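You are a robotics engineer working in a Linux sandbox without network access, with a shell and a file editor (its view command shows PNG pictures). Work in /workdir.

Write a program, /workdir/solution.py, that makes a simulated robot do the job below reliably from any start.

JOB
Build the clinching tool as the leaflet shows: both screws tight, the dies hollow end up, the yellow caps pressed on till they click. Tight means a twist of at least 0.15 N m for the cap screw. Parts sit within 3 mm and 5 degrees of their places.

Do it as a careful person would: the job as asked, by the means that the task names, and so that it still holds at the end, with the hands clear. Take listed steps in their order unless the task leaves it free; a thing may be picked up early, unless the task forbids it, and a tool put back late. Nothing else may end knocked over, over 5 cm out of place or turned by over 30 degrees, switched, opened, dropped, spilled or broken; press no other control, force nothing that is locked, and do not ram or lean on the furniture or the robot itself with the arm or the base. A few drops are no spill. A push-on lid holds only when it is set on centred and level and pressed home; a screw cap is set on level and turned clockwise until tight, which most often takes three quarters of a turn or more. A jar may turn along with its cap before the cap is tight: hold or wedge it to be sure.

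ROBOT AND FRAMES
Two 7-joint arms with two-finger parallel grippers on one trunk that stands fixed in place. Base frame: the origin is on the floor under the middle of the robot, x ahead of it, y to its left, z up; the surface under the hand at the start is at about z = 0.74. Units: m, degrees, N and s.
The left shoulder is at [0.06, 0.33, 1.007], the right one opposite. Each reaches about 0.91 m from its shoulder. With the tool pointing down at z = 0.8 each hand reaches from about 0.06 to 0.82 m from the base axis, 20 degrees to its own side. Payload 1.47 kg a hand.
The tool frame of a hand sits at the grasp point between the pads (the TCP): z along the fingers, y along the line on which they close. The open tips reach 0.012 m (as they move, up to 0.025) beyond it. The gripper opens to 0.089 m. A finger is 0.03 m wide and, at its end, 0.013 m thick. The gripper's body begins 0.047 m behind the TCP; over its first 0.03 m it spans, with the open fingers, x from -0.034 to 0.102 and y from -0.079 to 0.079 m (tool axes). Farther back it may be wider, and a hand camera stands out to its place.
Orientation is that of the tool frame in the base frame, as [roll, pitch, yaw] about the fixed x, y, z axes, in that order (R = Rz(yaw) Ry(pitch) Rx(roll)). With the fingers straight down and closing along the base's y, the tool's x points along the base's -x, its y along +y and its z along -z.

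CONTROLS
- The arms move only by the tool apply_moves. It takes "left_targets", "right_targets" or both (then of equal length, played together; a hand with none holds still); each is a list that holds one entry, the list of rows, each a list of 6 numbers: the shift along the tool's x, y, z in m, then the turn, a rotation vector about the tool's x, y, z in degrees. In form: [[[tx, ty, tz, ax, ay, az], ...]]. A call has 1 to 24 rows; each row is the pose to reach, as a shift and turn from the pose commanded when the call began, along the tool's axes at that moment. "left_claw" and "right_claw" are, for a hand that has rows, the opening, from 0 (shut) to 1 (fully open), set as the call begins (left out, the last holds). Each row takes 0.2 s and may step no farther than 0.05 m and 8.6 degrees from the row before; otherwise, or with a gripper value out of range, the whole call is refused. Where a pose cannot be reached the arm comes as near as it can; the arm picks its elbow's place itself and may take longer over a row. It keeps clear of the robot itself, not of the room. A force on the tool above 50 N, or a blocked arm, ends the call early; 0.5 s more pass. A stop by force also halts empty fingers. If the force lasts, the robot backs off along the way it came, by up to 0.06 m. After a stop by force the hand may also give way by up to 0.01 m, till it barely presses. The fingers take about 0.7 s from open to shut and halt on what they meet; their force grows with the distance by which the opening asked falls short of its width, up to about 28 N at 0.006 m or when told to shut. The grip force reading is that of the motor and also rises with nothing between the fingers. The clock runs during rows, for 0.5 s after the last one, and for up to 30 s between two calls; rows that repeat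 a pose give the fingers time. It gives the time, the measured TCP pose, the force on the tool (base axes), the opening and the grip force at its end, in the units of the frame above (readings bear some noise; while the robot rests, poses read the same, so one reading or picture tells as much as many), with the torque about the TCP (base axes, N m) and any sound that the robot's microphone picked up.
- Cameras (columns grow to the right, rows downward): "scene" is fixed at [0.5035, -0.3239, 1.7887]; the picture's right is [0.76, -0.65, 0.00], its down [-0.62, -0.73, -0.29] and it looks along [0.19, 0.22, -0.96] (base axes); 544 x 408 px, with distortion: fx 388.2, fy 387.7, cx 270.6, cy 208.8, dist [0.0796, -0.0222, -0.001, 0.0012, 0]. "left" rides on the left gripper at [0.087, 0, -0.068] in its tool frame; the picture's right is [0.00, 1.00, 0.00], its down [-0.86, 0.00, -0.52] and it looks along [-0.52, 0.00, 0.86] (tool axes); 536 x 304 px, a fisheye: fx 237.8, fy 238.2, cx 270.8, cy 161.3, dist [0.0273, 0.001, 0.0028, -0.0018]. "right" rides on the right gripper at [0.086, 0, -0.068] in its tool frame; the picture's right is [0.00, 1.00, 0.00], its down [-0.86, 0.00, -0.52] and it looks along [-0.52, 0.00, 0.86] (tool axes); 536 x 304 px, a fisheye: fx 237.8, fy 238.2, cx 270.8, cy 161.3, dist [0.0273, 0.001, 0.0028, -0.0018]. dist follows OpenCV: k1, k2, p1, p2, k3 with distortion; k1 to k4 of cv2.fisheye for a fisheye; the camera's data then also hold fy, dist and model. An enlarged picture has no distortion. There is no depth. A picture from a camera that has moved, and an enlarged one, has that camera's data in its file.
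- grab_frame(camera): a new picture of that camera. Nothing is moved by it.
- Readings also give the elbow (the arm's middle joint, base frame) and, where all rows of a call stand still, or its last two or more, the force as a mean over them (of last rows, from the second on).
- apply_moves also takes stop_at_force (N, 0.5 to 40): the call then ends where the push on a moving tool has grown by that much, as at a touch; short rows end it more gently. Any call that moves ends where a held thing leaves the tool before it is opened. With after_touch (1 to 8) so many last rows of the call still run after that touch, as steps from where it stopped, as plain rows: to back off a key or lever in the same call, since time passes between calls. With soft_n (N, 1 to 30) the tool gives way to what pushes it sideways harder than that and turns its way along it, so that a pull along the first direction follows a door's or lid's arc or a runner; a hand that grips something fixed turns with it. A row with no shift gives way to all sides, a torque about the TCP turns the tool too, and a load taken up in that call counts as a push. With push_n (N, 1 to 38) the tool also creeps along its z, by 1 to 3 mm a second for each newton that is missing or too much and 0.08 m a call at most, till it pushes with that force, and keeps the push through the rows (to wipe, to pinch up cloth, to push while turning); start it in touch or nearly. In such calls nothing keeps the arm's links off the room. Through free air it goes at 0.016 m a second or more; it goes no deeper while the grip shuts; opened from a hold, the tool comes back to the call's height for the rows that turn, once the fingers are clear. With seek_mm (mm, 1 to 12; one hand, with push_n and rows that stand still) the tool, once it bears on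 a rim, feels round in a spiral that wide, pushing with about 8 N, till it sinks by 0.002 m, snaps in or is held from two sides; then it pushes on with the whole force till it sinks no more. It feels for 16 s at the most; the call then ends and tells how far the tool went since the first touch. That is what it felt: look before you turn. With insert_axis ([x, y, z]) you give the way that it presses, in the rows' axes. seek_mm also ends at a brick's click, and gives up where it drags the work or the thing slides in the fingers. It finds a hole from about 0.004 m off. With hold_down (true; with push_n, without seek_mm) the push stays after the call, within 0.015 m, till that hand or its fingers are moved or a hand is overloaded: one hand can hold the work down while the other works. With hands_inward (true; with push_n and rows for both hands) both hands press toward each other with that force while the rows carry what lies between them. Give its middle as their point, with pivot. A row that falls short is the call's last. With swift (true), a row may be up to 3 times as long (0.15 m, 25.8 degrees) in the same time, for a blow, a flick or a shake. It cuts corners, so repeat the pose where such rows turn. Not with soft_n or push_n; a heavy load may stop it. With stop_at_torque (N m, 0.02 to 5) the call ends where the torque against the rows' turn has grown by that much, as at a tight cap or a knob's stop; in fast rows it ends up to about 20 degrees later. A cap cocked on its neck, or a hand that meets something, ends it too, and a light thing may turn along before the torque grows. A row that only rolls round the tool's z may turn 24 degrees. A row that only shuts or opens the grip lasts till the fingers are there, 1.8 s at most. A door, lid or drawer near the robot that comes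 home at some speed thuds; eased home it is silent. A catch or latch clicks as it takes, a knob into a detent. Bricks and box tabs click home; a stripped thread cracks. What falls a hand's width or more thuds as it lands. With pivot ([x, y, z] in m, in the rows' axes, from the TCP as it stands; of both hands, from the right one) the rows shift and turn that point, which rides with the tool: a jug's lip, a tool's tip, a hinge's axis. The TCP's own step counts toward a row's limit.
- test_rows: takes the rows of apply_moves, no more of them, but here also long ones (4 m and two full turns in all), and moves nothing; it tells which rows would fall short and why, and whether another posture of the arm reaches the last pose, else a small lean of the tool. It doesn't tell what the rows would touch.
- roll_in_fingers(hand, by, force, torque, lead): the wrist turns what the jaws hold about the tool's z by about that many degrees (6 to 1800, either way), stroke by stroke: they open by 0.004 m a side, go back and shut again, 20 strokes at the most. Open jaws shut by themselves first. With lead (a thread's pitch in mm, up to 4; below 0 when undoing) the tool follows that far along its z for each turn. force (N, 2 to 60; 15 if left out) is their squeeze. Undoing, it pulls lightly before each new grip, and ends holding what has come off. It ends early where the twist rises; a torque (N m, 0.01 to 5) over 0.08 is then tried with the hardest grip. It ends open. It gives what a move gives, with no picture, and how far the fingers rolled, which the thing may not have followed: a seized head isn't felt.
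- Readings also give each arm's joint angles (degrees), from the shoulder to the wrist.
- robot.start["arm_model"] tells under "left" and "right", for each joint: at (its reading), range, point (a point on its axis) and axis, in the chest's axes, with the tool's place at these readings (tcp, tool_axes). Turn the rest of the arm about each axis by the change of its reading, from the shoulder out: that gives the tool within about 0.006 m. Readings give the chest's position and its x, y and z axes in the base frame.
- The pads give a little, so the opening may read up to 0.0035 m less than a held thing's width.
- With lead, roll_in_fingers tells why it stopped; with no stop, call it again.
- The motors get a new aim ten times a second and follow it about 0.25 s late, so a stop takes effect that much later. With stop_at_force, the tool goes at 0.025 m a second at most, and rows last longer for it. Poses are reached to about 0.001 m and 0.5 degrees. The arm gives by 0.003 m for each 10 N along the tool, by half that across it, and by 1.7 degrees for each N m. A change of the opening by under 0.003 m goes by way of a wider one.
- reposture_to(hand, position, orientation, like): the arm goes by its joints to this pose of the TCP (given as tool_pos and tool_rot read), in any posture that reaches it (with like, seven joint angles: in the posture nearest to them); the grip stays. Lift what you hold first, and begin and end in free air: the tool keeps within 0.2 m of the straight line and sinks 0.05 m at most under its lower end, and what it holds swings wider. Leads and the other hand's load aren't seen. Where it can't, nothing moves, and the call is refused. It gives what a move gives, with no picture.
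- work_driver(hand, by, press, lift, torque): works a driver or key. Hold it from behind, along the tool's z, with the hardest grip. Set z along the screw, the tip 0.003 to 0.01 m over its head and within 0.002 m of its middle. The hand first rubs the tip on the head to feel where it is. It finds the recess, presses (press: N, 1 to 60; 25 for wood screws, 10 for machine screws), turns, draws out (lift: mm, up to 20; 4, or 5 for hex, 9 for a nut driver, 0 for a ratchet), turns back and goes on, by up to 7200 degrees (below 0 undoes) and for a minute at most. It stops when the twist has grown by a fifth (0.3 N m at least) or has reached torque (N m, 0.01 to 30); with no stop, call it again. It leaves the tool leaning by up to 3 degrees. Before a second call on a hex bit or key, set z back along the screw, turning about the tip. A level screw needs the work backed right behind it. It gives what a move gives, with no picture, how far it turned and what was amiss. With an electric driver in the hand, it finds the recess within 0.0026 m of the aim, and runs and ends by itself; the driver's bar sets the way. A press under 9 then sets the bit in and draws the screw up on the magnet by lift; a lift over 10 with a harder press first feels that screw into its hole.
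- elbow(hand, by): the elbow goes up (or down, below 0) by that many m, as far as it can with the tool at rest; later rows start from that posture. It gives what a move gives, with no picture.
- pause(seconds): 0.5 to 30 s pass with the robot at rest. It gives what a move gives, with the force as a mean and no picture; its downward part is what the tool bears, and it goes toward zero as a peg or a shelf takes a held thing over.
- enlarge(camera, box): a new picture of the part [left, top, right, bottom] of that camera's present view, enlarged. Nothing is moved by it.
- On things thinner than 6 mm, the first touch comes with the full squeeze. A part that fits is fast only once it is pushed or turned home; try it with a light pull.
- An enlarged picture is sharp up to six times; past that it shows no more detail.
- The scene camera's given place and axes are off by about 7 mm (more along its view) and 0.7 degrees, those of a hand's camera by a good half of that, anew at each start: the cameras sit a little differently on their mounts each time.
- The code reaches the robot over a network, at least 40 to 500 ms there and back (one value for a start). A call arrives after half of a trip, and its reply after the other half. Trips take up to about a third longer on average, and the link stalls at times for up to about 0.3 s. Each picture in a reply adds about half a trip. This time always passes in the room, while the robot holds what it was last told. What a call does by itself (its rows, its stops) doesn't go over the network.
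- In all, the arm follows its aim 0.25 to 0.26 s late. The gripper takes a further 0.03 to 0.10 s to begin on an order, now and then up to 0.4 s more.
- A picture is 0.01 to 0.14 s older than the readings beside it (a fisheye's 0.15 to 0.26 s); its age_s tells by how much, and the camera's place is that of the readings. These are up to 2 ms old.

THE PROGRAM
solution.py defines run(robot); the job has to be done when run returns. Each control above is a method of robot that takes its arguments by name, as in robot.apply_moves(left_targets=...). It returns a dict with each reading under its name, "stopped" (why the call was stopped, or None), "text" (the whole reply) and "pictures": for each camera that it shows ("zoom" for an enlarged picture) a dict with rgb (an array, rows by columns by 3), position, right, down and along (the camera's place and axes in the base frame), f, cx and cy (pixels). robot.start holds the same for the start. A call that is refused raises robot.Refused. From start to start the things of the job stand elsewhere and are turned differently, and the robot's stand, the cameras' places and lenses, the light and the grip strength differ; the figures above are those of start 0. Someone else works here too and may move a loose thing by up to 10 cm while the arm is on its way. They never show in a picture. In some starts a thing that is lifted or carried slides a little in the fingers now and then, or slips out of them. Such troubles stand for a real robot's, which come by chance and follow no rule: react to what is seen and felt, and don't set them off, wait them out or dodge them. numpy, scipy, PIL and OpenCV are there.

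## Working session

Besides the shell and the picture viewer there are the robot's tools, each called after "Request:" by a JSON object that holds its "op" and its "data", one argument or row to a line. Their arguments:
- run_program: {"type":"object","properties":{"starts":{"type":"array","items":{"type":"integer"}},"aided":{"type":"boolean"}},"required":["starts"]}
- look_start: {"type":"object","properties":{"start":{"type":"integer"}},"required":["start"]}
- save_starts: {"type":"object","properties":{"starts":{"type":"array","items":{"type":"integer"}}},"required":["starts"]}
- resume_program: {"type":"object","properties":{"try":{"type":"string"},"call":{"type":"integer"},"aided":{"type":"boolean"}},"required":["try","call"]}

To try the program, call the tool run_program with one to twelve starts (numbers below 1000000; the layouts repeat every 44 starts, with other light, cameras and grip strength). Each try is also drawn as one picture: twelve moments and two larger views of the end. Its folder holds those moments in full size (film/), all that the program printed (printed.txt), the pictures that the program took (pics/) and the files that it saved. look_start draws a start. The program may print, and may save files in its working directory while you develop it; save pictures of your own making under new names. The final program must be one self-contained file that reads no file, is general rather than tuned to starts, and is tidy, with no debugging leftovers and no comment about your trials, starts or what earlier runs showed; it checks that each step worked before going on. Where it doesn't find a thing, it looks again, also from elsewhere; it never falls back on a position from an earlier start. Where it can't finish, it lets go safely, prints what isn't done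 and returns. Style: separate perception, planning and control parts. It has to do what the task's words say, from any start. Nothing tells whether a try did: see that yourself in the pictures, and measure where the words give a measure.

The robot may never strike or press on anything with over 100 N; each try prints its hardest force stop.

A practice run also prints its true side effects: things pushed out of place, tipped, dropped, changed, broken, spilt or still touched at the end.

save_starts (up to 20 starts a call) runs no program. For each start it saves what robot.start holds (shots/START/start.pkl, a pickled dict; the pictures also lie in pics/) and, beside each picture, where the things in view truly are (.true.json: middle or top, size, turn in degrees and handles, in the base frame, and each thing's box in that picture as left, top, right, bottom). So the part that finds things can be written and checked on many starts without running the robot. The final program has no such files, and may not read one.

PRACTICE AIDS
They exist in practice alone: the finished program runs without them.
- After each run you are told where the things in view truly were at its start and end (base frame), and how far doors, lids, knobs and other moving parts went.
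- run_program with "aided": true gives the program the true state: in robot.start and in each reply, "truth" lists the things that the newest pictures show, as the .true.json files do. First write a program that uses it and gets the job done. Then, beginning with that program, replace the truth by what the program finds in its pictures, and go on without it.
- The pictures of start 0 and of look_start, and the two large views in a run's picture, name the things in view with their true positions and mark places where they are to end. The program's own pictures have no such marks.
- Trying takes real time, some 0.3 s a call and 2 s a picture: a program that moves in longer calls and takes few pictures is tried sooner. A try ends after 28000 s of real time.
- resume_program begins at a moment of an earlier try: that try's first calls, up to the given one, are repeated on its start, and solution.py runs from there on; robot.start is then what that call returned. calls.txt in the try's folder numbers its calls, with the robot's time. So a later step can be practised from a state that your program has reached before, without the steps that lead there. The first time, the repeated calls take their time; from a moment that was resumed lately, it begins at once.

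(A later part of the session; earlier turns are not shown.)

```bash
cd /workdir; cat src/h_hands.py src/i_screws.py
```

```text
class Hands:
    """Picks things up and puts them down."""

    HOVER = 0.015

    def __init__(self, eyes):
        self.eyes, self.arms, self.bench = eyes, eyes.arms, eyes.bench
        self.missed = []            # poses of the tool at which a pick has failed

    def relief(self, *without):
        return Relief(self.bench.others(*without))

    def vetted(self, thing, plan):
        """The plan's move, planned again until the robot says that it reaches all of it."""
        for _ in range(8):
            move = plan()
            if not np.isfinite(move.cost):
                break
            arm, relief, place = self.arms[move.arm], self.relief(thing), move.goal @ move.grasp.tools
            self.eyes.use(arm)
            above = stand_off(move.pick, move.grasp, thing, self.relief())
            reaching = np.concatenate([arm.flight(relief, above), [move.pick]])
            load = mapped(inverse(move.grasp.tools), thing.kind.shape.cloud)
            if not arm.can_follow(reaching):
                arm.reach.refused.append(move.pick)
            elif not arm.can_follow(reaching, arm.reach.flight(relief, move.pick, place, move.grasp.widths, load)):
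                arm.reach.refused.append(place)
            else:
                return move
        raise Blocked(thing)

    def take(self, thing, plan):
        """Picks a thing up as a plan says. Returns the move. A pick that has failed twice is not planned again."""
        for _ in range(3):
            move = self.vetted(thing, plan)
            arm = self.arms[move.arm]
            try:
                if self.come_over(arm, thing, move):
                    self.grab(arm, thing, move.grasp)
                    return move
            except Lost:
                if any(rows_needed(pick, move.pick, 0.01, 10) < 1 for pick in self.missed):
                    arm.reach.refused.append(move.pick)
                self.missed.append(move.pick)
                raise
        raise Lost(thing, "does not keep its place")

    def come_over(self, arm, thing, move):
        """Brings the open hand over a thing for a last look. True if it still lies as the move expects."""
        planned, relief = Thing(thing.kind, move.pick @ inverse(move.grasp.tools)), self.relief()
        arm.fly(relief, stand_off(move.pick, move.grasp, thing, relief), gap=jaw_gap(move.grasp))
        thing.pose = planned.pose
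        if not self.bench.track(thing, [arm.look(thing.hull, 25)]):
            raise Lost(thing, "is not where it was")
        thing.pose = aligned(planned, thing.pose)
        return rows_needed(planned.pose, thing.pose, 0.005, 8) < 1

    def grab(self, arm, thing, grasp):
        pick, relief = thing.pose @ grasp.tools, self.relief()
        above = stand_off(pick, grasp, thing, relief, 0.006)
        arm.go(above, rest=1)
        arm.trim(above, 0.0012)
        if not arm.touch(pick, 5, 0.005) or rows_needed(arm.tool, pick, 0.0015, 2) < 1:
            arm.trim(pick, 0.0009)
            arm.set_gap(0)
        if not -0.004 < arm.gap - grasp.widths < 0.0015:
            arm.set_gap(jaw_gap(grasp))
            arm.go(stand_off(pick, grasp, thing, relief), stride=0.015)
            raise Lost(thing, "could not be gripped")
        slack = mapped(inverse(arm.tool), origin(pick)) * [1, 0, 1]     # the pads have centred it
        arm.load, arm.grasp, arm.grip = thing, grasp, shifted(inverse(grasp.tools), slack)
        self.lift_clear(arm)

    def lift_clear(self, arm):
        """Lifts the load slowly out of whatever is round it."""
        cloud = mapped(arm.load.pose, arm.load.kind.shape.cloud)
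        clear = shifted(arm.tool, (max(self.relief(arm.load).lift(cloud, 0.004), 0) + 0.012) * UP)
        for _ in range(3):
            if not arm.touch(shifted(arm.tool, (clear[2, 3] - arm.tool[2, 3]) * UP), 14, 0.005):
                return
            arm.ease(upward=False)
        raise Trouble(f"the {arm.load.kind.name} is caught on something")

    def bring(self, arm, goal, rise):
        """Carries the load to some way over a goal and sees there how it sits in the fingers.
        Returns the tool's pose that puts it at the goal."""
        thing, relief = arm.load, self.relief(arm.load)
        over = lookout = (rise + self.HOVER) * UP
        if arm.has_key_by_handle:
            lookout = over + plan_lookout(arm.reach, relief, self.bench.outline, arm.grip, shifted(goal, over))
        arm.fly(relief, shifted(goal, lookout) @ inverse(arm.grip), stride=0.035)
        for _ in range(3):
            expected = thing.pose
            self.see_load(arm)
            goal = aligned(thing, goal)
            if rows_needed(expected, thing.pose, 0.003, 3) < 1:
                break
            if angle(z_axis(expected), z_axis(thing.pose)) > 28:
                raise Trouble(f"the {thing.kind.name} has swung round in the fingers")
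            arm.go(shifted(goal, lookout) @ inverse(arm.grip), rest=2, stride=0.01, sweep=4)
        if arm.has_key_by_handle:
            arm.fly(relief, shifted(goal, over) @ inverse(arm.grip), stride=0.035)
        return self.hover(arm, goal @ inverse(arm.grip), rise)

    def see_load(self, arm):
        if arm.has_key_by_handle:
            fit_key_in_hand(arm.load, arm.look(arm.load.hull, 40))
        else:
            fit_in_hand(arm.load, arm.look(arm.load.hull, 20), self.bench.others(arm.load))
        arm.grip = inverse(arm.tool) @ arm.load.pose

    @staticmethod
    def hover(arm, home, rise):
        arm.go(shifted(home, (rise + 0.004) * UP), rest=1, stride=0.005)
        arm.trim(shifted(home, (rise + 0.004) * UP))
        return home

    def aim_by_touch(self, arm, goal, rise):
        """Like bring, for a load whose tip bears on the rim of its seat. A camera hardly tells how far off
        the tip is, but its line of sight meets the rim's level in one point."""
        self.see_load(arm)
        thing = arm.load
        sight = origin(thing.pose) - mapped(arm.tool, CAMERA_PLACE)
        error = np.clip(goal[2, 3] + rise - thing.pose[2, 3], -0.006, 0.006)
        arm.grip = inverse(arm.tool) @ shifted(thing.pose, sight * error / min(sight[2], -0.03))
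        arm.go(shifted(arm.tool, 0.005 * UP), stride=0.005)
        return self.hover(arm, shifted(arm.tool, origin(goal) - origin(thing.pose)), rise)

    def let_go(self, arm):
        """Opens the hand without a jerk and draws it back."""
        arm.ease()
        thing, arm.load = arm.load, None
        arm.set_gap(jaw_gap(arm.grasp))
        arm.go(stand_off(arm.tool, arm.grasp, thing, self.relief()), stride=0.015, rest=2)

    def set_down(self, arm, goal):
        """Puts the load on the bench."""
        thing, home = arm.load, self.bring(arm, goal, 0.002)
        arm.touch(shifted(home, -0.01 * UP), 3)
        self.let_go(arm)
        thing.pose = rested(thing, TABLE_HEIGHT)
        thing.doubtful = not self.bench.track(thing, [arm.look(thing.hull, 25)])

    def drag(self, thing, plan):
        """Presses the shut fingertips on a thing and draws it along as a plan says."""
        move = self.vetted(thing, plan)
        arm = self.arms[move.arm]
        arm.fly(self.relief(), shifted(move.pick, 0.04 * UP), gap=0)
        if arm.touch(shifted(move.pick, -0.006 * UP), 3, 0.003):
            end = shifted(arm.tool, origin(move.goal) - origin(thing.pose))
            arm.follow([end], stride=0.003, rest=2, push_n=5 + thing.kind.weight)
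            thing.pose = move.goal
        thing.doubtful = True
        arm.go(shifted(arm.tool, 0.05 * UP), stride=0.01)

    def lower(self, arm, height, force):
        """Lowers the tool to a height for as long as that force gets it on. Returns how far short it stays."""
        def press(force):
            arm.touch(shifted(arm.tool, (height - 0.003 - arm.tool[2, 3]) * UP), force, 0.003)
            return arm.tool[2, 3] - height

        start, short = origin(arm.tool), press(4)
        for _ in range(5):
            arm.ease(upward=False)
            before, short = short, press(force)
            if short > 0.003 and np.linalg.norm((origin(arm.tool) - start)[:2]) > 0.0045:
                raise Trouble(f"the {arm.load.kind.name} keels over on the rim of its seat")
            if short < 0.001 or short > before - 0.0007:
                break
        return short

    def insert(self, arm, goal, step):
        """Puts the load in its seat and lets it go."""
        for attempt in range(3):
            home = self.bring(arm, goal, step.entry)
            fingers = mapped(home, np.concatenate(probes(arm.grasp.widths)[:2]))
            early = np.clip(self.relief(arm.load).lift(fingers, 0.002) + 0.004, 0, step.slack)
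            leeway, arm.sounds = (step.entry - early) / 2, ""
            short = self.lower(arm, home[2, 3] + early, step.push)
            if short > leeway and step.roomy:
                home = self.aim_by_touch(arm, goal, step.entry)
                short = self.lower(arm, home[2, 3] + early, step.push)
            if short > leeway and attempt >= (2 if step.roomy else 1):
                arm.feel(4, 3 * attempt)
                short = self.lower(arm, home[2, 3] + early, step.push)
            if short < leeway and (not step.clicks or self.click(arm)):
                if step.slides:
                    arm.trim(shifted(arm.tool, goal[:3, 0] * (goal[:3, 0] @ (origin(home) - origin(arm.tool)))))
                return self.let_go(arm)
            self.lift_clear(arm)
        raise Trouble(f"the {step.kind.name} does not go in")

    @staticmethod
    def click(arm):
        """Presses the load on until it clicks. If nothing is heard, a light pull tells whether it is fast."""
        for force in 20, 30:
            if "snap" not in arm.sounds:
                arm.touch(shifted(arm.tool, -0.015 * UP), force)
        return "snap" in arm.sounds or arm.touch(shifted(arm.tool, 0.006 * UP), 4)

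    def put_aside(self, arm):
        """Sets the load down on a free spot, wherever the present grip allows."""
        thing, relief = arm.load, self.relief(arm.load)
        grasp = Grasps(inverse(arm.grip), arm.grasp.widths, arm.grasp.bearings, arm.grasp.levers)
        for rolls in thing.kind.stages, (0,):
            for pose in plan_setting_down(arm.reach, self.bench, thing, grasp[None], rolls)[:6]:
                if arm.can_follow(arm.flight(relief, pose @ grasp.tools)):
                    return self.set_down(arm, pose)
        raise Trouble(f"there is no place for the {thing.kind.name}")

    def put_down_here(self, arm):
        thing = arm.load
        arm.touch(shifted(arm.tool, (TABLE_HEIGHT - 0.005 - thing.hull[:, 2].min()) * UP), 3 + thing.kind.weight, 0.004)
        self.let_go(arm)
        thing.doubtful = True


class Screwing:
    """Runs the screws down with the fingers and tightens them with the key."""

    TIGHT = 0.33        # N m; a good margin over what is asked

    def __init__(self, hands):
        self.hands, self.eyes, self.arms = hands, hands.eyes, hands.arms

    def run_down(self, screw, block_top):
        """Spins a screw in until its head bears. What is left, the key takes up."""
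        width, swing_back = SCREW.holds[0].width, 120
        place = np.r_[screw.pose[:2, 3], block_top + 0.004 + fingertip(width)]

        def start(arm):
            return frame(place) @ turn("z", heading(place - arm.reach.shoulder) + swing_back) @ turn("x", 180)

        arm = min(self.arms, key=lambda arm: arm.reach.strain(start(arm), 0.04) + (arm is not self.eyes.active))
        self.eyes.use(arm)
        above = shifted(start(arm), 0.02 * UP)
        if not arm.can_follow(arm.flight(self.hands.relief(), above)):
            return
        arm.fly(self.hands.relief(), above, gap=width + 0.008)
        arm.trim(above, 0.0012)
        if arm.touch(start(arm), 5, 0.004):
            raise Trouble("the fingers do not get round the screw's head")
        turned = 0
        for _ in range(11):
            arm.trim(start(arm), 0.0008)
            arm.set_gap(0)
            if abs(arm.gap - width) > 0.004:
                break
            stopped = arm.roll(2 * swing_back, THREAD_PITCH, stop_at_torque=0.1)
            stroke = (heading(start(arm)[:3, 0]) - heading(arm.tool[:3, 0]) + 20) % 360 - 20
            turned += stroke
            arm.set_gap(width + 0.008)
            if stopped and turned > 0.7 * 360 * THREAD_DEPTH / THREAD_PITCH:
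                break
            arm.roll(-stroke, THREAD_PITCH)
        arm.set_gap(width + 0.008)
        arm.go(shifted(arm.tool, 0.04 * UP), stride=0.015, rest=2)
        sunk = min(turned / 360 * THREAD_PITCH, screw.pose[2, 3] + SCREW.holds[0].bottom - block_top)
        screw.pose = shifted(screw.pose, -sunk * UP)
        seen = self.eyes.bench.find_on_seat(SCREW, screw.pose, [arm.look(screw.hull, 20)], screw)
        if seen:
            screw.pose = shifted(screw.pose, (seen.pose[2, 3] - screw.pose[2, 3]) * UP)

    def stroke(self, arm, screw, aside):
        """Sets the key on a screw, a little aside if asked, and turns it.
        Returns the twist that the screw bore at the end, and whether the key sank into its socket."""
        key, head = arm.load, mapped(screw.pose, SCREW_LENGTH * UP)
        grasp = Grasps(inverse(arm.grip), arm.grasp.widths, arm.grasp.bearings, arm.grasp.levers)
        poses, costs = stroke_costs(arm.reach, self.hands.relief(key), grasp[None], head)
        _, first, length = np.unravel_index(costs.argmin(), costs.shape)
        if not np.isfinite(costs.min()):
            raise Trouble("the key cannot be turned in this grip")
        home = self.hands.bring(arm, shifted(poses[first], aside), 0)
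        met = arm.touch(shifted(home, -0.014 * UP), 3, 0.001)
        left, stopped, first_touch = length * STROKE_STEP if met else 0, None, key.pose[2, 3]
        while left > 0 and not stopped:
            stopped = arm.screw(min(left, 80), 4, origin(key.pose), rest=2, push_n=6, stop_at_torque=0.12)
            left -= 80
        for _ in range(14 if stopped else 0):
            if arm.twist(head) > self.TIGHT:
                break
            arm.screw(2, 1, origin(key.pose), rest=3)
        torque, tip, wedged = arm.twist(head), key.pose[2, 3], np.linalg.norm(arm.force[:2]) > 8
        arm.screw(-12 * max(torque, 0) - 1, 3, origin(key.pose), rest=2)
        arm.touch(shifted(arm.tool, self.hands.HOVER * UP), 14, 0.003)
        return torque if tip < head[2] and not wedged else 0.0, 0.002 < first_touch - tip < 0.007

    def tighten(self, arm, screw):
        """Returns the twist that was reached. While the key misses the socket, its aim goes round in a spiral."""
        misses = 0
        for _ in range(24):
            twist, sank = self.stroke(arm, screw, mapped(turn("z", 137.5 * misses), [0.0008 * np.sqrt(misses), 0, 0]))
            if twist > self.TIGHT:
                return twist
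            misses += not sank
            if misses > 9:
                break
        raise Trouble("a screw does not come tight")
```

```bash
cd /workdir; cat src/j_job.py; cat tools/trace.py; cat tools/build.sh; cat tools/bench_key.py
```

```text
MISHAPS = Trouble, ValueError, IndexError, cv2.error      # a picture that makes no sense can upset the numerics


class Job:
    """The leaflet's steps in their order, each checked before the next."""

    def __init__(self, robot):
        readings = dict(robot.start)
        self.arms = [Arm(robot, side, readings) for side in ("left", "right")]
        self.reaches = [arm.reach for arm in self.arms]
        self.eyes = Eyes(self.arms)
        self.bench = self.hands = self.screwing = None
        self.key_seat = None
        self.tight = {}             # the twist that each tightened screw has borne
        self.tasks = [("look over the bench", self.take_stock), ("find all the parts", self.find_parts)]
        for step in STEPS:
            self.tasks += [(f"fit {step.kind.name} {n + 1} of {len(step.xs)}", partial(self.fit, step, x))
                           for n, x in enumerate(step.xs)]
            if step.kind is SCREW:
                self.tasks += [("run the screws down", self.run_screws_down),
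                               ("tighten the screws", self.tighten_screws),
                               ("put the key back", self.return_key)]
        self.tasks.append(("check the finished tool", self.check))

    def do(self):
        while self.tasks:
            name, task = self.tasks[0]
            for tries_left in range(11, -1, -1):
                try:
                    task()
                    break
                except MISHAPS as trouble:
                    print(f"Trying to {name}: {trouble}.")
                    self.recover(trouble)
                    if not tries_left:
                        raise
            self.tasks.pop(0)
            for reach in self.reaches:
                reach.refused.clear()

    def recover(self, trouble):
        """Empties the hands and notes what a mishap has changed."""
        if isinstance(trouble, Lost):
            self.eyes.forget(trouble.thing)
        elif self.bench and self.eyes.active:
            for thing in self.bench.things:
                thing.doubtful |= thing.loose and np.linalg.norm(thing.centre - origin(self.eyes.active.tool)) < 0.12
        for arm in self.arms:
            if arm.load:
                self.empty(arm)
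        if not isinstance(trouble, Lost):
            self.withdraw()

    def empty(self, arm):
        ways = [self.holster] if arm.load.kind is KEY else []
        for way in self.hands.lift_clear, *ways, self.hands.put_aside, self.hands.put_down_here:
            try:
                if arm.load:
                    way(arm)
            except Lost as loss:
                self.eyes.forget(loss.thing)
            except MISHAPS as trouble:
                print(f"Putting a thing down: {trouble}.")

    def withdraw(self):
        """Takes the hands clear of the bench."""
        for arm in self.arms * 2:
            try:
                self.eyes.park(arm)
            except Trouble as trouble:
                print(f"Withdrawing: {trouble}.")

    def take_stock(self):
        self.eyes.take_stock()
        self.bench, self.hands = self.eyes.bench, Hands(self.eyes)
        self.screwing = Screwing(self.hands)

    def find_parts(self):
        holder, key = self.eyes.find(HOLDER)[0], self.bench.all(KEY)[0]
        self.bench.track(holder, self.eyes.views_round(holder.hull, 0.22, 3))
        self.key_seat = frame(mapped(holder.pose, KEY_RETURN.height * UP)) @ turn("z", heading(key.pose[:3, 0]))

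    def seat(self, step, x):
        """Screws and dies go by the block as it was seen to lie, all else by the base."""
        base = self.eyes.base.pose
        if step.kind in (SCREW, DIE):
            base = frame(np.r_[self.bench.all(BLOCK)[0].pose[:2, 3], base[2, 3]], axes(base))
        return base @ frame((x, 0, step.height))

    def take(self, thing, seat=None, slack=0.0):
        """Picks a thing up for its next move. If no hand can, makes room for one and returns nothing."""
        try:
            return self.hands.take(thing, partial(plan_move, self.reaches, self.bench, thing, seat, slack))
        except Blocked:
            for reach in self.reaches:
                reach.refused.clear()
        obstacle = thing if seat is None else find_obstacle(self.reaches, self.bench, thing, seat, slack)
        if obstacle is not thing:
            return self.move_away(obstacle)
        try:
            return self.hands.drag(thing, partial(plan_drag, self.reaches, self.bench, thing))
        except Blocked:
            thing.doubtful = True
            raise

    def move_away(self, thing):
        if move := self.take(thing):
            self.hands.set_down(self.arms[move.arm], move.goal)

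    def in_the_way(self, kind):
        """The loose things that lie over the seats, but for the kind that is to be fitted next."""
        for thing in self.bench.things:
            cloud = mapped(inverse(self.eyes.base.pose) @ thing.pose, thing.kind.shape.cloud)
            over = np.all(abs(cloud[:, :2]) < PLATE_SLAB.half[:2] + 0.008, 1) & (cloud[:, 2] > BASE_TOP - 0.003)
            if thing.loose and thing.kind is not kind and over.any():
                yield thing

    def fetch(self, kind, seat, slack):
        """Takes up a part in a grip in which it can be put in a seat, if need be by way of other grips."""
        for _ in range(8):
            parts = [thing for thing in self.eyes.find(kind) if thing.loose]
            nearest = min(parts, key=lambda part: np.linalg.norm(part.centre - origin(seat)))
            if stray := next(self.in_the_way(kind), None):
                self.move_away(stray)
            elif move := self.take(nearest, seat, slack):
                if move.seated:
                    return self.arms[move.arm], move.goal
                self.hands.set_down(self.arms[move.arm], move.goal)
        raise Trouble(f"no good grip on the {kind.name} was found")

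    @staticmethod
    def is_home(seen, seat):
        off = mapped(inverse(seat), origin(seen.pose))
        return np.hypot(*off[:2]) < 0.0012 and -0.006 < off[2] < 0.002 and tilt(seen.pose) < 3

    def fit(self, step, x):
        kind, seat = step.kind, self.seat(step, x)
        self.bench.vacancy = Thing(kind, seat)
        fallen_in = [thing for thing in self.eyes.find(kind) if thing.loose and self.is_home(thing, seat)]
        part = fallen_in[0] if fallen_in else self.put_in(step, seat)
        part.pose, part.fitted = frame(np.r_[part.pose[:2, 3], seat[2, 3]], axes(seat)), True
        self.bench.vacancy = None

    def put_in(self, step, seat):
        """Puts a part in a seat and sees that it is home."""
        arm, goal = self.fetch(step.kind, seat, step.slack)
        part = arm.load
        self.hands.insert(arm, goal, step)
        seen = self.bench.find_on_seat(step.kind, seat, [arm.look(part.hull, 20)], part)
        if not seen or not self.is_home(seen, seat):
            views = self.eyes.views_round(ring(part.centre, step.kind.shape.radius + 0.01), 0.2, 3)
            seen = self.bench.find_on_seat(step.kind, seat, views, part)
        if not seen:
            raise Lost(part, "is not in its seat")
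        part.pose = seen.pose
        if not self.is_home(seen, seat):
            raise Trouble(f"the {step.kind.name} is not home")
        return part

    def run_screws_down(self):
        for screw in self.bench.all(SCREW):
            self.screwing.run_down(screw, self.eyes.base.pose[2, 3] + BLOCK_TOP)

    def tighten_screws(self):
        self.return_key()       # only from there can it be taken by its handle
        key, screws = self.eyes.find(KEY)[0], [screw for screw in self.bench.all(SCREW) if screw not in self.tight]
        heads = [mapped(screw.pose, SCREW_LENGTH * UP) for screw in screws]
        move = self.hands.take(key, partial(plan_key, self.reaches, self.bench, key, heads))
        self.key_seat = aligned_twin(key, self.key_seat)
        for screw in screws:
            self.tight[screw] = self.screwing.tighten(self.arms[move.arm], screw)

    def holster(self, arm):
        key = arm.load
        self.hands.insert(arm, self.key_seat, KEY_RETURN)
        key.pose = self.key_seat
        key.doubtful = not self.bench.track(key, [arm.look(key.hull)])

    def return_key(self):
        """Makes sure that the key stands in its holder."""
        for _ in range(4):
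            for arm in self.arms:
                if arm.load:
                    self.holster(arm)
            key = self.eyes.find(KEY)[0]
            if rows_needed(key.pose, aligned_twin(key, self.key_seat), 0.008, 20) < 1:
                return
            _, self.key_seat = self.fetch(KEY, self.key_seat, KEY_RETURN.slack)
        raise Trouble("the key does not stay in its holder")

    def check(self):
        """A last look at the parts that close the tool. They hold all the others in."""
        views = self.eyes.views_round(self.eyes.base.hull + 0.06 * UP, 0.27, 3)
        for thing in self.bench.all(PLATE) + self.bench.all(CAP):
            seen = self.bench.find_on_seat(thing.kind, thing.pose, views, thing)
            if not seen or rows_needed(seen.pose, thing.pose, 0.003, 5) > 1:
                raise Trouble(f"a {thing.kind.name} is not clearly in its place")


def run(robot):
    job = Job(robot)
    try:
        job.do()
        print(f"The clinching tool is built, with both screws at {min(job.tight.values()):.2f} N m or more.")
    except (*MISHAPS, Missing) as trouble:
        print(f"Stopped: {trouble}. Not done: {', '.join(name for name, _ in job.tasks)}.")
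    finally:
        job.withdraw()


# ---- development tracer ----
_TR=open('trace.txt','w')
def _t(*a):
    print('%4d %5.0f'%(len(REC.log),REC.clock),*a,file=_TR,flush=True)
def _d(a,b,basis=np.eye(3)):
    return 'd(%.1f %.1f %.1f)mm (%.1f %.1f %.1f)deg'%(*((origin(b)-origin(a))@basis*1000),*(rotation_vector(axes(b)@axes(a).T)@basis))
def _wrap(owner,name,post,pre=lambda *a,**k:None):
    f=getattr(owner,name) if not isinstance(owner,dict) else owner[name]
    def g(*a,**k):
        p=pre(*a,**k); t0=_time.process_time()
        r=f(*a,**k); m=post(r,p,*a,**k)
        if m: _t(name,m,'[%.1fs]'%(_time.process_time()-t0) if _time.process_time()-t0>3 else '')
        return r
    if isinstance(owner,dict): owner[name]=g
    else: setattr(owner,name,g)
def _desc(m,R):
    if not np.isfinite(m.cost): return 'INF'
    pl=m.goal@m.grasp.tools
    return '%s c%.1f %s w%.0f b%.0f lean%.0f/%.0f spin%.0f/%.0f'%('LR'[m.arm],m.cost,'seat' if m.seated else 'stage%s T%.0f'%(origin(m.goal)[:2].round(2),tilt(m.goal)),m.grasp.widths*1000,m.grasp.bearings*1000,angle(z_axis(m.pick),-UP),angle(z_axis(pl),-UP),R[m.arm].wrist(m.pick)[1],R[m.arm].wrist(pl)[1])
_G=globals()
for _n in('plan_move','plan_key'): _wrap(_G,_n,lambda r,p,R,b,t,*a:t.kind.name+' '+_desc(r,R))
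_wrap(Bench,'discover',lambda r,p,s,k,v,*h:k.name+(' none' if r is None else ' %s T%.0f q%.2f'%(r.centre.round(4),tilt(r.pose),quality(r,v,s.others(r)))) if r is None or r.doubtful or len(v)<15 else None)
_wrap(Bench,'track',lambda r,p,s,t,v:'%s %s q%.2f %s'%(t.kind.name,r,quality(t,v,s.others(t)),_d(p,t.pose)),lambda s,t,v:t.pose)
_wrap(_G,'fit_in_hand',lambda r,p,t,v,o:'q%.2f %s'%(r,_d(p,t.pose,axes(v.tool))),lambda t,v,o:t.pose)
_wrap(Bench,'find_on_seat',lambda r,p,s,k,seat,v,*i:k.name+(' none' if r is None else ' q%.2f %s'%(quality(r,v,s.others(*i)),_d(seat,r.pose))))
_wrap(Hands,'lower',lambda r,p,s,a,h,st:'short %.1f calls %d F%s %s'%(r*1000,len(REC.log)-p,a.force,a.sounds),lambda *a:len(REC.log))
_wrap(Arm,'feel',lambda r,p,a,*f:_d(p,a.tool),lambda a,*f:a.tool)
_wrap(Arm,'can_follow',lambda r,p,a,*x:None if r else 'NO')
_wrap(Screwing,'run_down',lambda r,p,s,t,z:'calls %d'%(len(REC.log)-p),lambda *a:len(REC.log))
_wrap(Screwing,'stroke',lambda r,p,s,a,t,o:'%s sank %s calls %d peak %.2f'%(r[0]>0.33,r[1],len(REC.log)-p,max(q[a.side+'_ft_torque'][2] for n,k,q in REC.log[p:] if n=='apply_moves')),lambda *a:len(REC.log))
_wrap(Job,'recover',lambda r,p,s,t:'done',lambda s,t:_t('TROUBLE',t,'' if isinstance(t,Trouble) else _tb.format_exc()))
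_wrap(Eyes,'take_stock',lambda r,p,s:'%d things'%len(s.bench.things))
_wrap(_G,'plan_drag',lambda r,p,R,b,t:t.kind.name+' '+_desc(r,R)+('' if r.goal is None else ' '+_d(t.pose,r.goal)))
_wrap(_G,'find_obstacle',lambda r,p,R,b,t,*a:r.kind.name+(' itself' if r is t else ''))
_wrap(Hands,'aim_by_touch',lambda r,p,s,a,g,h:_d(inverse(p),inverse(a.grip),axes(inverse(a.load.pose))),lambda s,a,g,h:a.grip)
_wrap(Arm,'back_out',lambda r,p,a,h:_d(p,a.tool),lambda a,h:a.tool)
_wrap(Bench,'unexplained',lambda r,p,s,v,*a:'%d views '%len(v)+' '.join('(%.2f,%.2f)'%tuple(q[:2]) for q in r))
_wrap(_G,'fit_key_in_hand',lambda r,p,t,v:'%s tip %s'%(_d(p,t.pose,axes(v.tool)),(origin(inverse(v.tool)@t.pose)*1000).round(1)),lambda t,v:t.pose)
_wrap(_G,'plan_lookout',lambda r,p,*a:str((r*1000).round()))
#!/bin/sh
# build.sh [extra dev file]
cat /workdir/src/*.py /workdir/tools/tail.py $1 > /workdir/solution.py
python3 -m py_compile /workdir/solution.py && echo built
exec(open('/workdir/tools/keyset.py').read())
import re
if os.path.exists('/workdir/tmp/keyfit.py'): exec(open('/workdir/tmp/keyfit.py').read(),S.__dict__)
def priors(run,items):
    """grip at each pick, from the trace and the first pivot"""
    log=pickle.load(open(f'/workdir/tmp/key_{run}.pkl','rb'))[3]; out={}
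    fits={int(l.split()[0]):np.array(re.search(r'd\((.*?)\)mm',l).group(1).split(),float)/1000 for l in open(f'/workdir/runs/{run}/trace.txt') if 'fit_in_hand' in l}
    for p in {v.pick for v in items}:
        j=next((i for i in range(p,len(log)) if 'pivot' in log[i][1] or any('claw' in k for k in log[i][1])),None)
        if j is None or 'pivot' not in log[j][1]: continue
        tip=np.array(log[j][1]['pivot'])-sum(d for c,d in fits.items() if p<c<=j)
        T=next(v.picktool for v in items if v.pick==p)
        out[p]=S.frame(tip,S.axes(S.inverse(T)@S.turn('z',S.heading(T[:3,1])-90)))
    return out,log
if __name__=='__main__':
  E=[]
  for run,items,base,things in keyset(sys.argv[1]):
    P,log=priors(run,items)
    for v in items[:12]:
        if v.pick not in P: continue
        key=S.Thing(S.KEY,v.tool@P[v.pick]); d={}; t0=time.time()
        S.fit_key_in_hand(key,v,d); g=S.inverse(v.tool)@key.pose
        if v.tip is not None:
            old=next(np.array(k['pivot']) for n,k,r in log[v.call:] if 'pivot' in k)
            side=np.cross([0,1,0],v.up); e=[(x-v.tip)@side*1000 for x in (S.origin(g),old)]+[(S.origin(g)-v.tip)@v.up*1000]; E.append(e)
            print(run[:3],run[9:],v.call,'slip',(d['slip']*[1000,1000,1]).round(1),'gain%.1f near%.1f far%.1f'%(d['gain'],d['near'],d['far']),'err %.1f old %.1f up %.1f'%tuple(e),'%.1fs'%(time.time()-t0))
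  E=np.array(E); print(np.median(E,0),np.percentile(abs(E-np.median(E,0)),[50,90],axis=0))
```

```bash
cd /workdir; cat tools/tail.py; cat tools/keyset.py; cat tools/dev.py; awk 'length>120{print FILENAME": "FNR}' src/*.py
```

```text
# ---- development tail ----
import pickle as _pickle, traceback as _tb, time as _time
class _Rec:
    def __init__(s, robot):
        s._r=robot; s.start=robot.start; s.Refused=robot.Refused; s.log=[]; s.clock=0
    def __getattr__(s,name):
        f=getattr(s._r,name)
        def call(**kw):
            try: r=f(**kw)
            except s.Refused as e:
                s.log.append((name,kw,str(e))); raise
            q={k:v for k,v in r.items() if k!='pictures'}
            s.clock=r.get('clock',s.clock)
            if r.get('pictures'): q['pictures']={c:{k:v for k,v in p.items() if k!='rgb'} for c,p in r['pictures'].items()}
            s.log.append((name,kw,q))
            return r
        return call
_run=run
def run(robot):
    global REC
    REC=_Rec(robot)
    try: (_dev if '_dev' in globals() else _run)(REC)
    except Exception: _tb.print_exc(file=__import__('sys').stdout)
    finally: _pickle.dump((robot.start,REC.log),open('rec.pkl','wb'))
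exec(open('/workdir/tools/dev.py').read())
def keyset(pat='*'):
    for f in sorted(glob.glob(f'/workdir/tmp/key_{pat}.pkl')):
        run=f.split('key_')[1][:-4]; out,base,things,log=pickle.load(open(f,'rb')); items=[]
        for k,o in enumerate(out):
            cam=S.Camera(); cam.mount=o['mount']; cam.balance=o['balance']
            v=S.View(o['pic'],cam,o['tool'],o['gap']); v.call=o['call']; v.h=h=o['h']; v.run=run
            # what followed
            end=out[k+1]['call'] if k+1<len(out) else v.call+25
            v.tip=None; v.note=''; touched=None
            j=v.call-1
            while not(log[j][0]=='apply_moves' and log[j][1].get(h+'_claw')==0): j-=1
            v.pick=j+1; v.picktool=tool(log[j][2],h)
            for n,kw,r in log[v.call:end-1]:
                if n=='enlarge' or h+'_claw' in kw: break
                if not isinstance(r,dict) or h+'_tool_pos' not in r: continue
                T=tool(r,h)
                if kw.get('stop_at_force')==3: touched=T
                if kw.get('push_n')==6 and touched is not None:
                    heads=S.mapped(base,[[s*0.04,0,0.043+0.008] for s in(-1,1)]); head=min(heads,key=lambda p:np.linalg.norm(p-T[:3,3]))
                    v.note='touch%.1f sink%.1f %s'%((touched[2,3]-head[2])*1000,(touched[2,3]-T[2,3])*1000,'TQ' if r['stopped'] else '')
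                    if r['stopped'] or 0.003<touched[2,3]-T[2,3]<0.008: v.tip=S.mapped(S.inverse(T),head-0.0055*S.UP); v.up=T[2,:3]
            items.append(v)
        yield run,items,base,things
def ends(v):
    eye=S.mapped(S.inverse(v.tool),S.origin(v.pose)); b=np.arange(5,70,0.02)
    rays=np.c_[-np.sin(np.radians(b)),0*b,np.cos(np.radians(b))]
    px=v.project(S.mapped(v.tool,eye*[1,0,1]+0.12*rays)); ok=v.contains(px,1)
    red=(v.at(v.labels,px)==S.RED)&ok
    if not red.any(): return np.nan,np.nan,False
    return b[red][0],b[red][-1],b[red][-1]<b[ok][-1]-0.1
import sys,glob,pickle,json,time,types
import numpy as np, cv2
sys.path.insert(0,'/workdir/tools')
def source(): return ''.join(open(f).read() for f in sorted(glob.glob('/workdir/src/*.py')))
import os
if open('/workdir/tmp/sol.py').read()!=source(): open('/workdir/tmp/sol.py.%d'%os.getpid(),'w').write(source()); os.replace('/workdir/tmp/sol.py.%d'%os.getpid(),'/workdir/tmp/sol.py')
sys.path.insert(0,'/workdir/tmp')
import sol as S
from scipy.spatial.transform import Rotation as Rot
np.set_printoptions(precision=4,suppress=True,linewidth=170)
def tool(r,h): return S.frame(r[h+'_tool_pos'],Rot.from_euler('xyz',r[h+'_tool_rot'],degrees=True).as_matrix())
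def oldviews(run,cams=None):
    cams=cams or {h:S.Camera() for h in ('left','right')}; out=[]
    for e in pickle.load(open(f'/workdir/runs/{run}/log.pkl','rb')):
        if e[0]=='pic' and e[1]!='scene':
            _,h,tag,pic,r=e; v=S.View(pic,cams[h],tool(r,h),r[h+'_finger_gap']); v.tag=tag; v.h=h; out.append(v)
    return out
PAL=np.array([[0,90,0],[160,160,160],[150,200,255],[0,255,255],[255,60,0],[0,0,255]],np.uint8)
def pic(v,things=(),sc=1,others=None):
    im=cv2.resize(np.clip(255*(v.image[...,::-1]/64/255)**0.8,0,255).astype(np.uint8),None,fx=sc,fy=sc,interpolation=cv2.INTER_CUBIC if sc>1 else cv2.INTER_AREA)
    for t in things:
        for u in v.outline(t,[o for o in (things if others is None else others) if o is not t])[1]:
            a,b=np.round((u+0.5)*sc-0.5).astype(int)
            if sc>=2: cv2.circle(im,(a,b),1,(255,0,255),-1)
            else: im[min(b,im.shape[0]-1),min(a,im.shape[1]-1)]=(255,0,255)
    return im
def crop(v,t,things=(),size=260,pad=1.4):
    c=v.project(t.centre); r=int(max(12,pad*t.kind.shape.radius*v.focal/np.linalg.norm(t.centre-S.origin(v.pose)))); sc=size/(2*r)
    M=np.array([[sc,0,size/2-c[0]*sc],[0,sc,size/2-c[1]*sc]])
    im=cv2.warpAffine(np.clip(255*(v.image[...,::-1]/64/255)**0.8,0,255).astype(np.uint8),M,(size,size),flags=cv2.INTER_CUBIC)
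    for u in v.outline(t,[o for o in things if o is not t])[1]: cv2.circle(im,tuple(np.round(M@[*u,1]).astype(int)),1,(255,0,255),-1)
    return im
def sheet(ims,cols,name='/workdir/tmp/a.png'):
    ims=list(ims)
    while len(ims)%cols: ims.append(ims[0]*0)
    cv2.imwrite(name,np.vstack([np.hstack(ims[i:i+cols]) for i in range(0,len(ims),cols)]))
def truth(s):
    th={}
    for c in ['scene','left','right']:
        for t in json.load(open(f'/workdir/shots/{s}/pics/000_{c}.true.json'))['things']: th[(t['name'],tuple(t['centre']))]=t
    return list(th.values())
class Refused(Exception): pass
def load(run):
    d=glob.glob(f'/workdir/runs/{run}*')[0] if not glob.glob(f'/workdir/runs/{run}') else f'/workdir/runs/{run}'
    start,log=pickle.load(open(d+'/rec.pkl','rb'))
    files=sorted(glob.glob(d+'/pics/*_zoom.png'),key=lambda f:int(f.split('/')[-1].split('_')[0])); k=0
    for n,kw,r in log:
        if files and isinstance(r,dict) and 'zoom' in r.get('pictures',{}):
            r['pictures']['zoom']['rgb']=cv2.imread(files[k])[...,::-1]; k+=1
    return start,log
def views(run):
    """all views of a run, with fresh cameras"""
    start,log=load(run); cams={h:S.Camera() for h in('left','right')}; last=start; out=[]
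    for i,(n,kw,r) in enumerate(log):
        if n=='enlarge':
            h=kw['camera']; v=S.View(r['pictures']['zoom'],cams[h],tool(last,h),last[h+'_finger_gap']); v.h=h; v.call=i+1; v.clock=last['clock']; v.truth=r.get('truth'); out.append(v)
        elif isinstance(r,dict) and 'left_tool_pos' in r: last=r
    return out
def stock(run):
    """overview + calibration as the program does"""
    V=views(run); b=S.Bench(S.table_outline(V[:2])); b.discover(S.LEAFLET,V[:2]); base=b.discover(S.BASE,V[:2])
    S.calibrate(base,[v for v in V[2:22] if v.contains(v.project(base.centre))],[],[(24,16,10,6,3,2),(10,6,3,2),(3,2,2)]); return V,b,base
class Replay:
    def __init__(s,run,upto=None):
        s.start,s.log=load(run); s.i=0; s.Refused=Refused; s.upto=upto or len(s.log)
    def __getattr__(s,name):
        def call(**kw):
            if s.i>=s.upto: raise KeyboardInterrupt('end')
            n,k,r=s.log[s.i]; s.i+=1
            if n!=name: raise KeyboardInterrupt(f'diverged at {s.i}: {n} vs {name}')
            if isinstance(r,str): raise Refused(r)
            return r
        return call
NAMES={'die block':'die block','clinch die':'die','guide pillar':'pillar','die spring':'spring','punch plate':'punch plate','cap screw':'cap screw','stop cap':'yellow cap','t-handle hex key':'hex key'}
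def compare(things,tr,qs=None):
    out=[]
    for t in things:
        if not t.kind.holds: continue
        c=[x for x in tr if NAMES.get(x['name'])==t.kind.name]
        x=min(c,key=lambda x:np.linalg.norm(t.centre-x['centre'])); e=(t.centre-x['centre'])*1000
        out.append('%s %s%.1f%s T%.0f/%d'%(t.kind.name.split()[-1][:5],'' if qs is None else 'q%.2f '%qs[id(t)],np.linalg.norm(e),'!!' if np.linalg.norm(e)>4 else '',S.tilt(t.pose),x['tilt']))
    return ' | '.join(out)
import os
def cached(run):
    f=f'/workdir/tmp/cal_{run}.pkl'
    if not os.path.exists(f):
        V,b,base=stock(run)
        pickle.dump(({h:next(v.camera.mount for v in V if v.h==h) for h in('left','right')},[(t.kind.name,t.pose) for t in b.things],b.outline),open(f,'wb'))
    m,th,o=pickle.load(open(f,'rb')); V=views(run)
    for v in V: v.camera.mount=m[v.h]
    b=S.Bench(o); K={k.name:k for k in (*S.FIXTURES,*S.PARTS,S.BASE,S.LEAFLET)}
    b.things=[S.Thing(K[n],p) for n,p in th]
    return V,b,b.all(S.BASE)[0]
def calls(run,a,b,L=None):
    start,log=L or load(run)
    for i in range(a,b+1):
        n,kw,r=log[i-1]
        if isinstance(r,str): print(i,n,'REFUSED',r[:150]); continue
        if 'left_tool_pos' not in r: print(i,n,{k:str(v)[:80] for k,v in r.items() if 'short' in k}); continue
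        h='left' if 'left_targets' in kw or kw.get('hand')=='left' else 'right'; T=tool(r,h)
        o=' '.join('%s=%s'%(k.replace('stop_at_','').replace(h+'_',''),np.round(v,2)) for k,v in kw.items() if 'targets' not in k and k not in('hand','position','orientation','like','pivot'))
        print(i,'%.0f'%r['clock'],h[0],n[:3],len(kw.get(h+'_targets',[[]])[0]),'%.4f %.4f %.4f'%tuple(T[:3,3]),'F%.1f %.1f %.1f'%tuple(r[h+'_wrist_force']),'Tz%.2f'%r[h+'_ft_torque'][2],'g%.1f/%.0f'%(r[h+'_finger_gap']*1000,r[h+'_grasp_force']),o,(r['stopped'] or '').split('): ')[-1][:40],r.get('heard',''))
def truething(v,kind,near=None):
    c=[t for t in v.truth if NAMES.get(t['name'])==kind.name]
    near=S.mapped(v.tool,[0,0,0.04]) if near is None else near
    x=min(c,key=lambda t:np.linalg.norm(np.subtract(t['centre'],near)))
    P=S.turn('z',x['yaw']); return S.Thing(kind,S.shifted(P,np.array(x['centre'])-S.mapped(P,kind.shape.centre)))
def thumb(v,things=(),size=400):
    im=pic(v,things,1); h,w=im.shape[:2]; s=size/max(h,w)
    im=cv2.resize(im,None,fx=s,fy=s,interpolation=cv2.INTER_AREA); o=np.zeros((size,size,3),np.uint8); o[:im.shape[0],:im.shape[1]]=im[:size,:size]
    cv2.putText(o,str(v.call),(4,16),0,0.55,(0,255,255),1); return o
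def at(V,c): return min(V,key=lambda v:abs(v.call-c))
```

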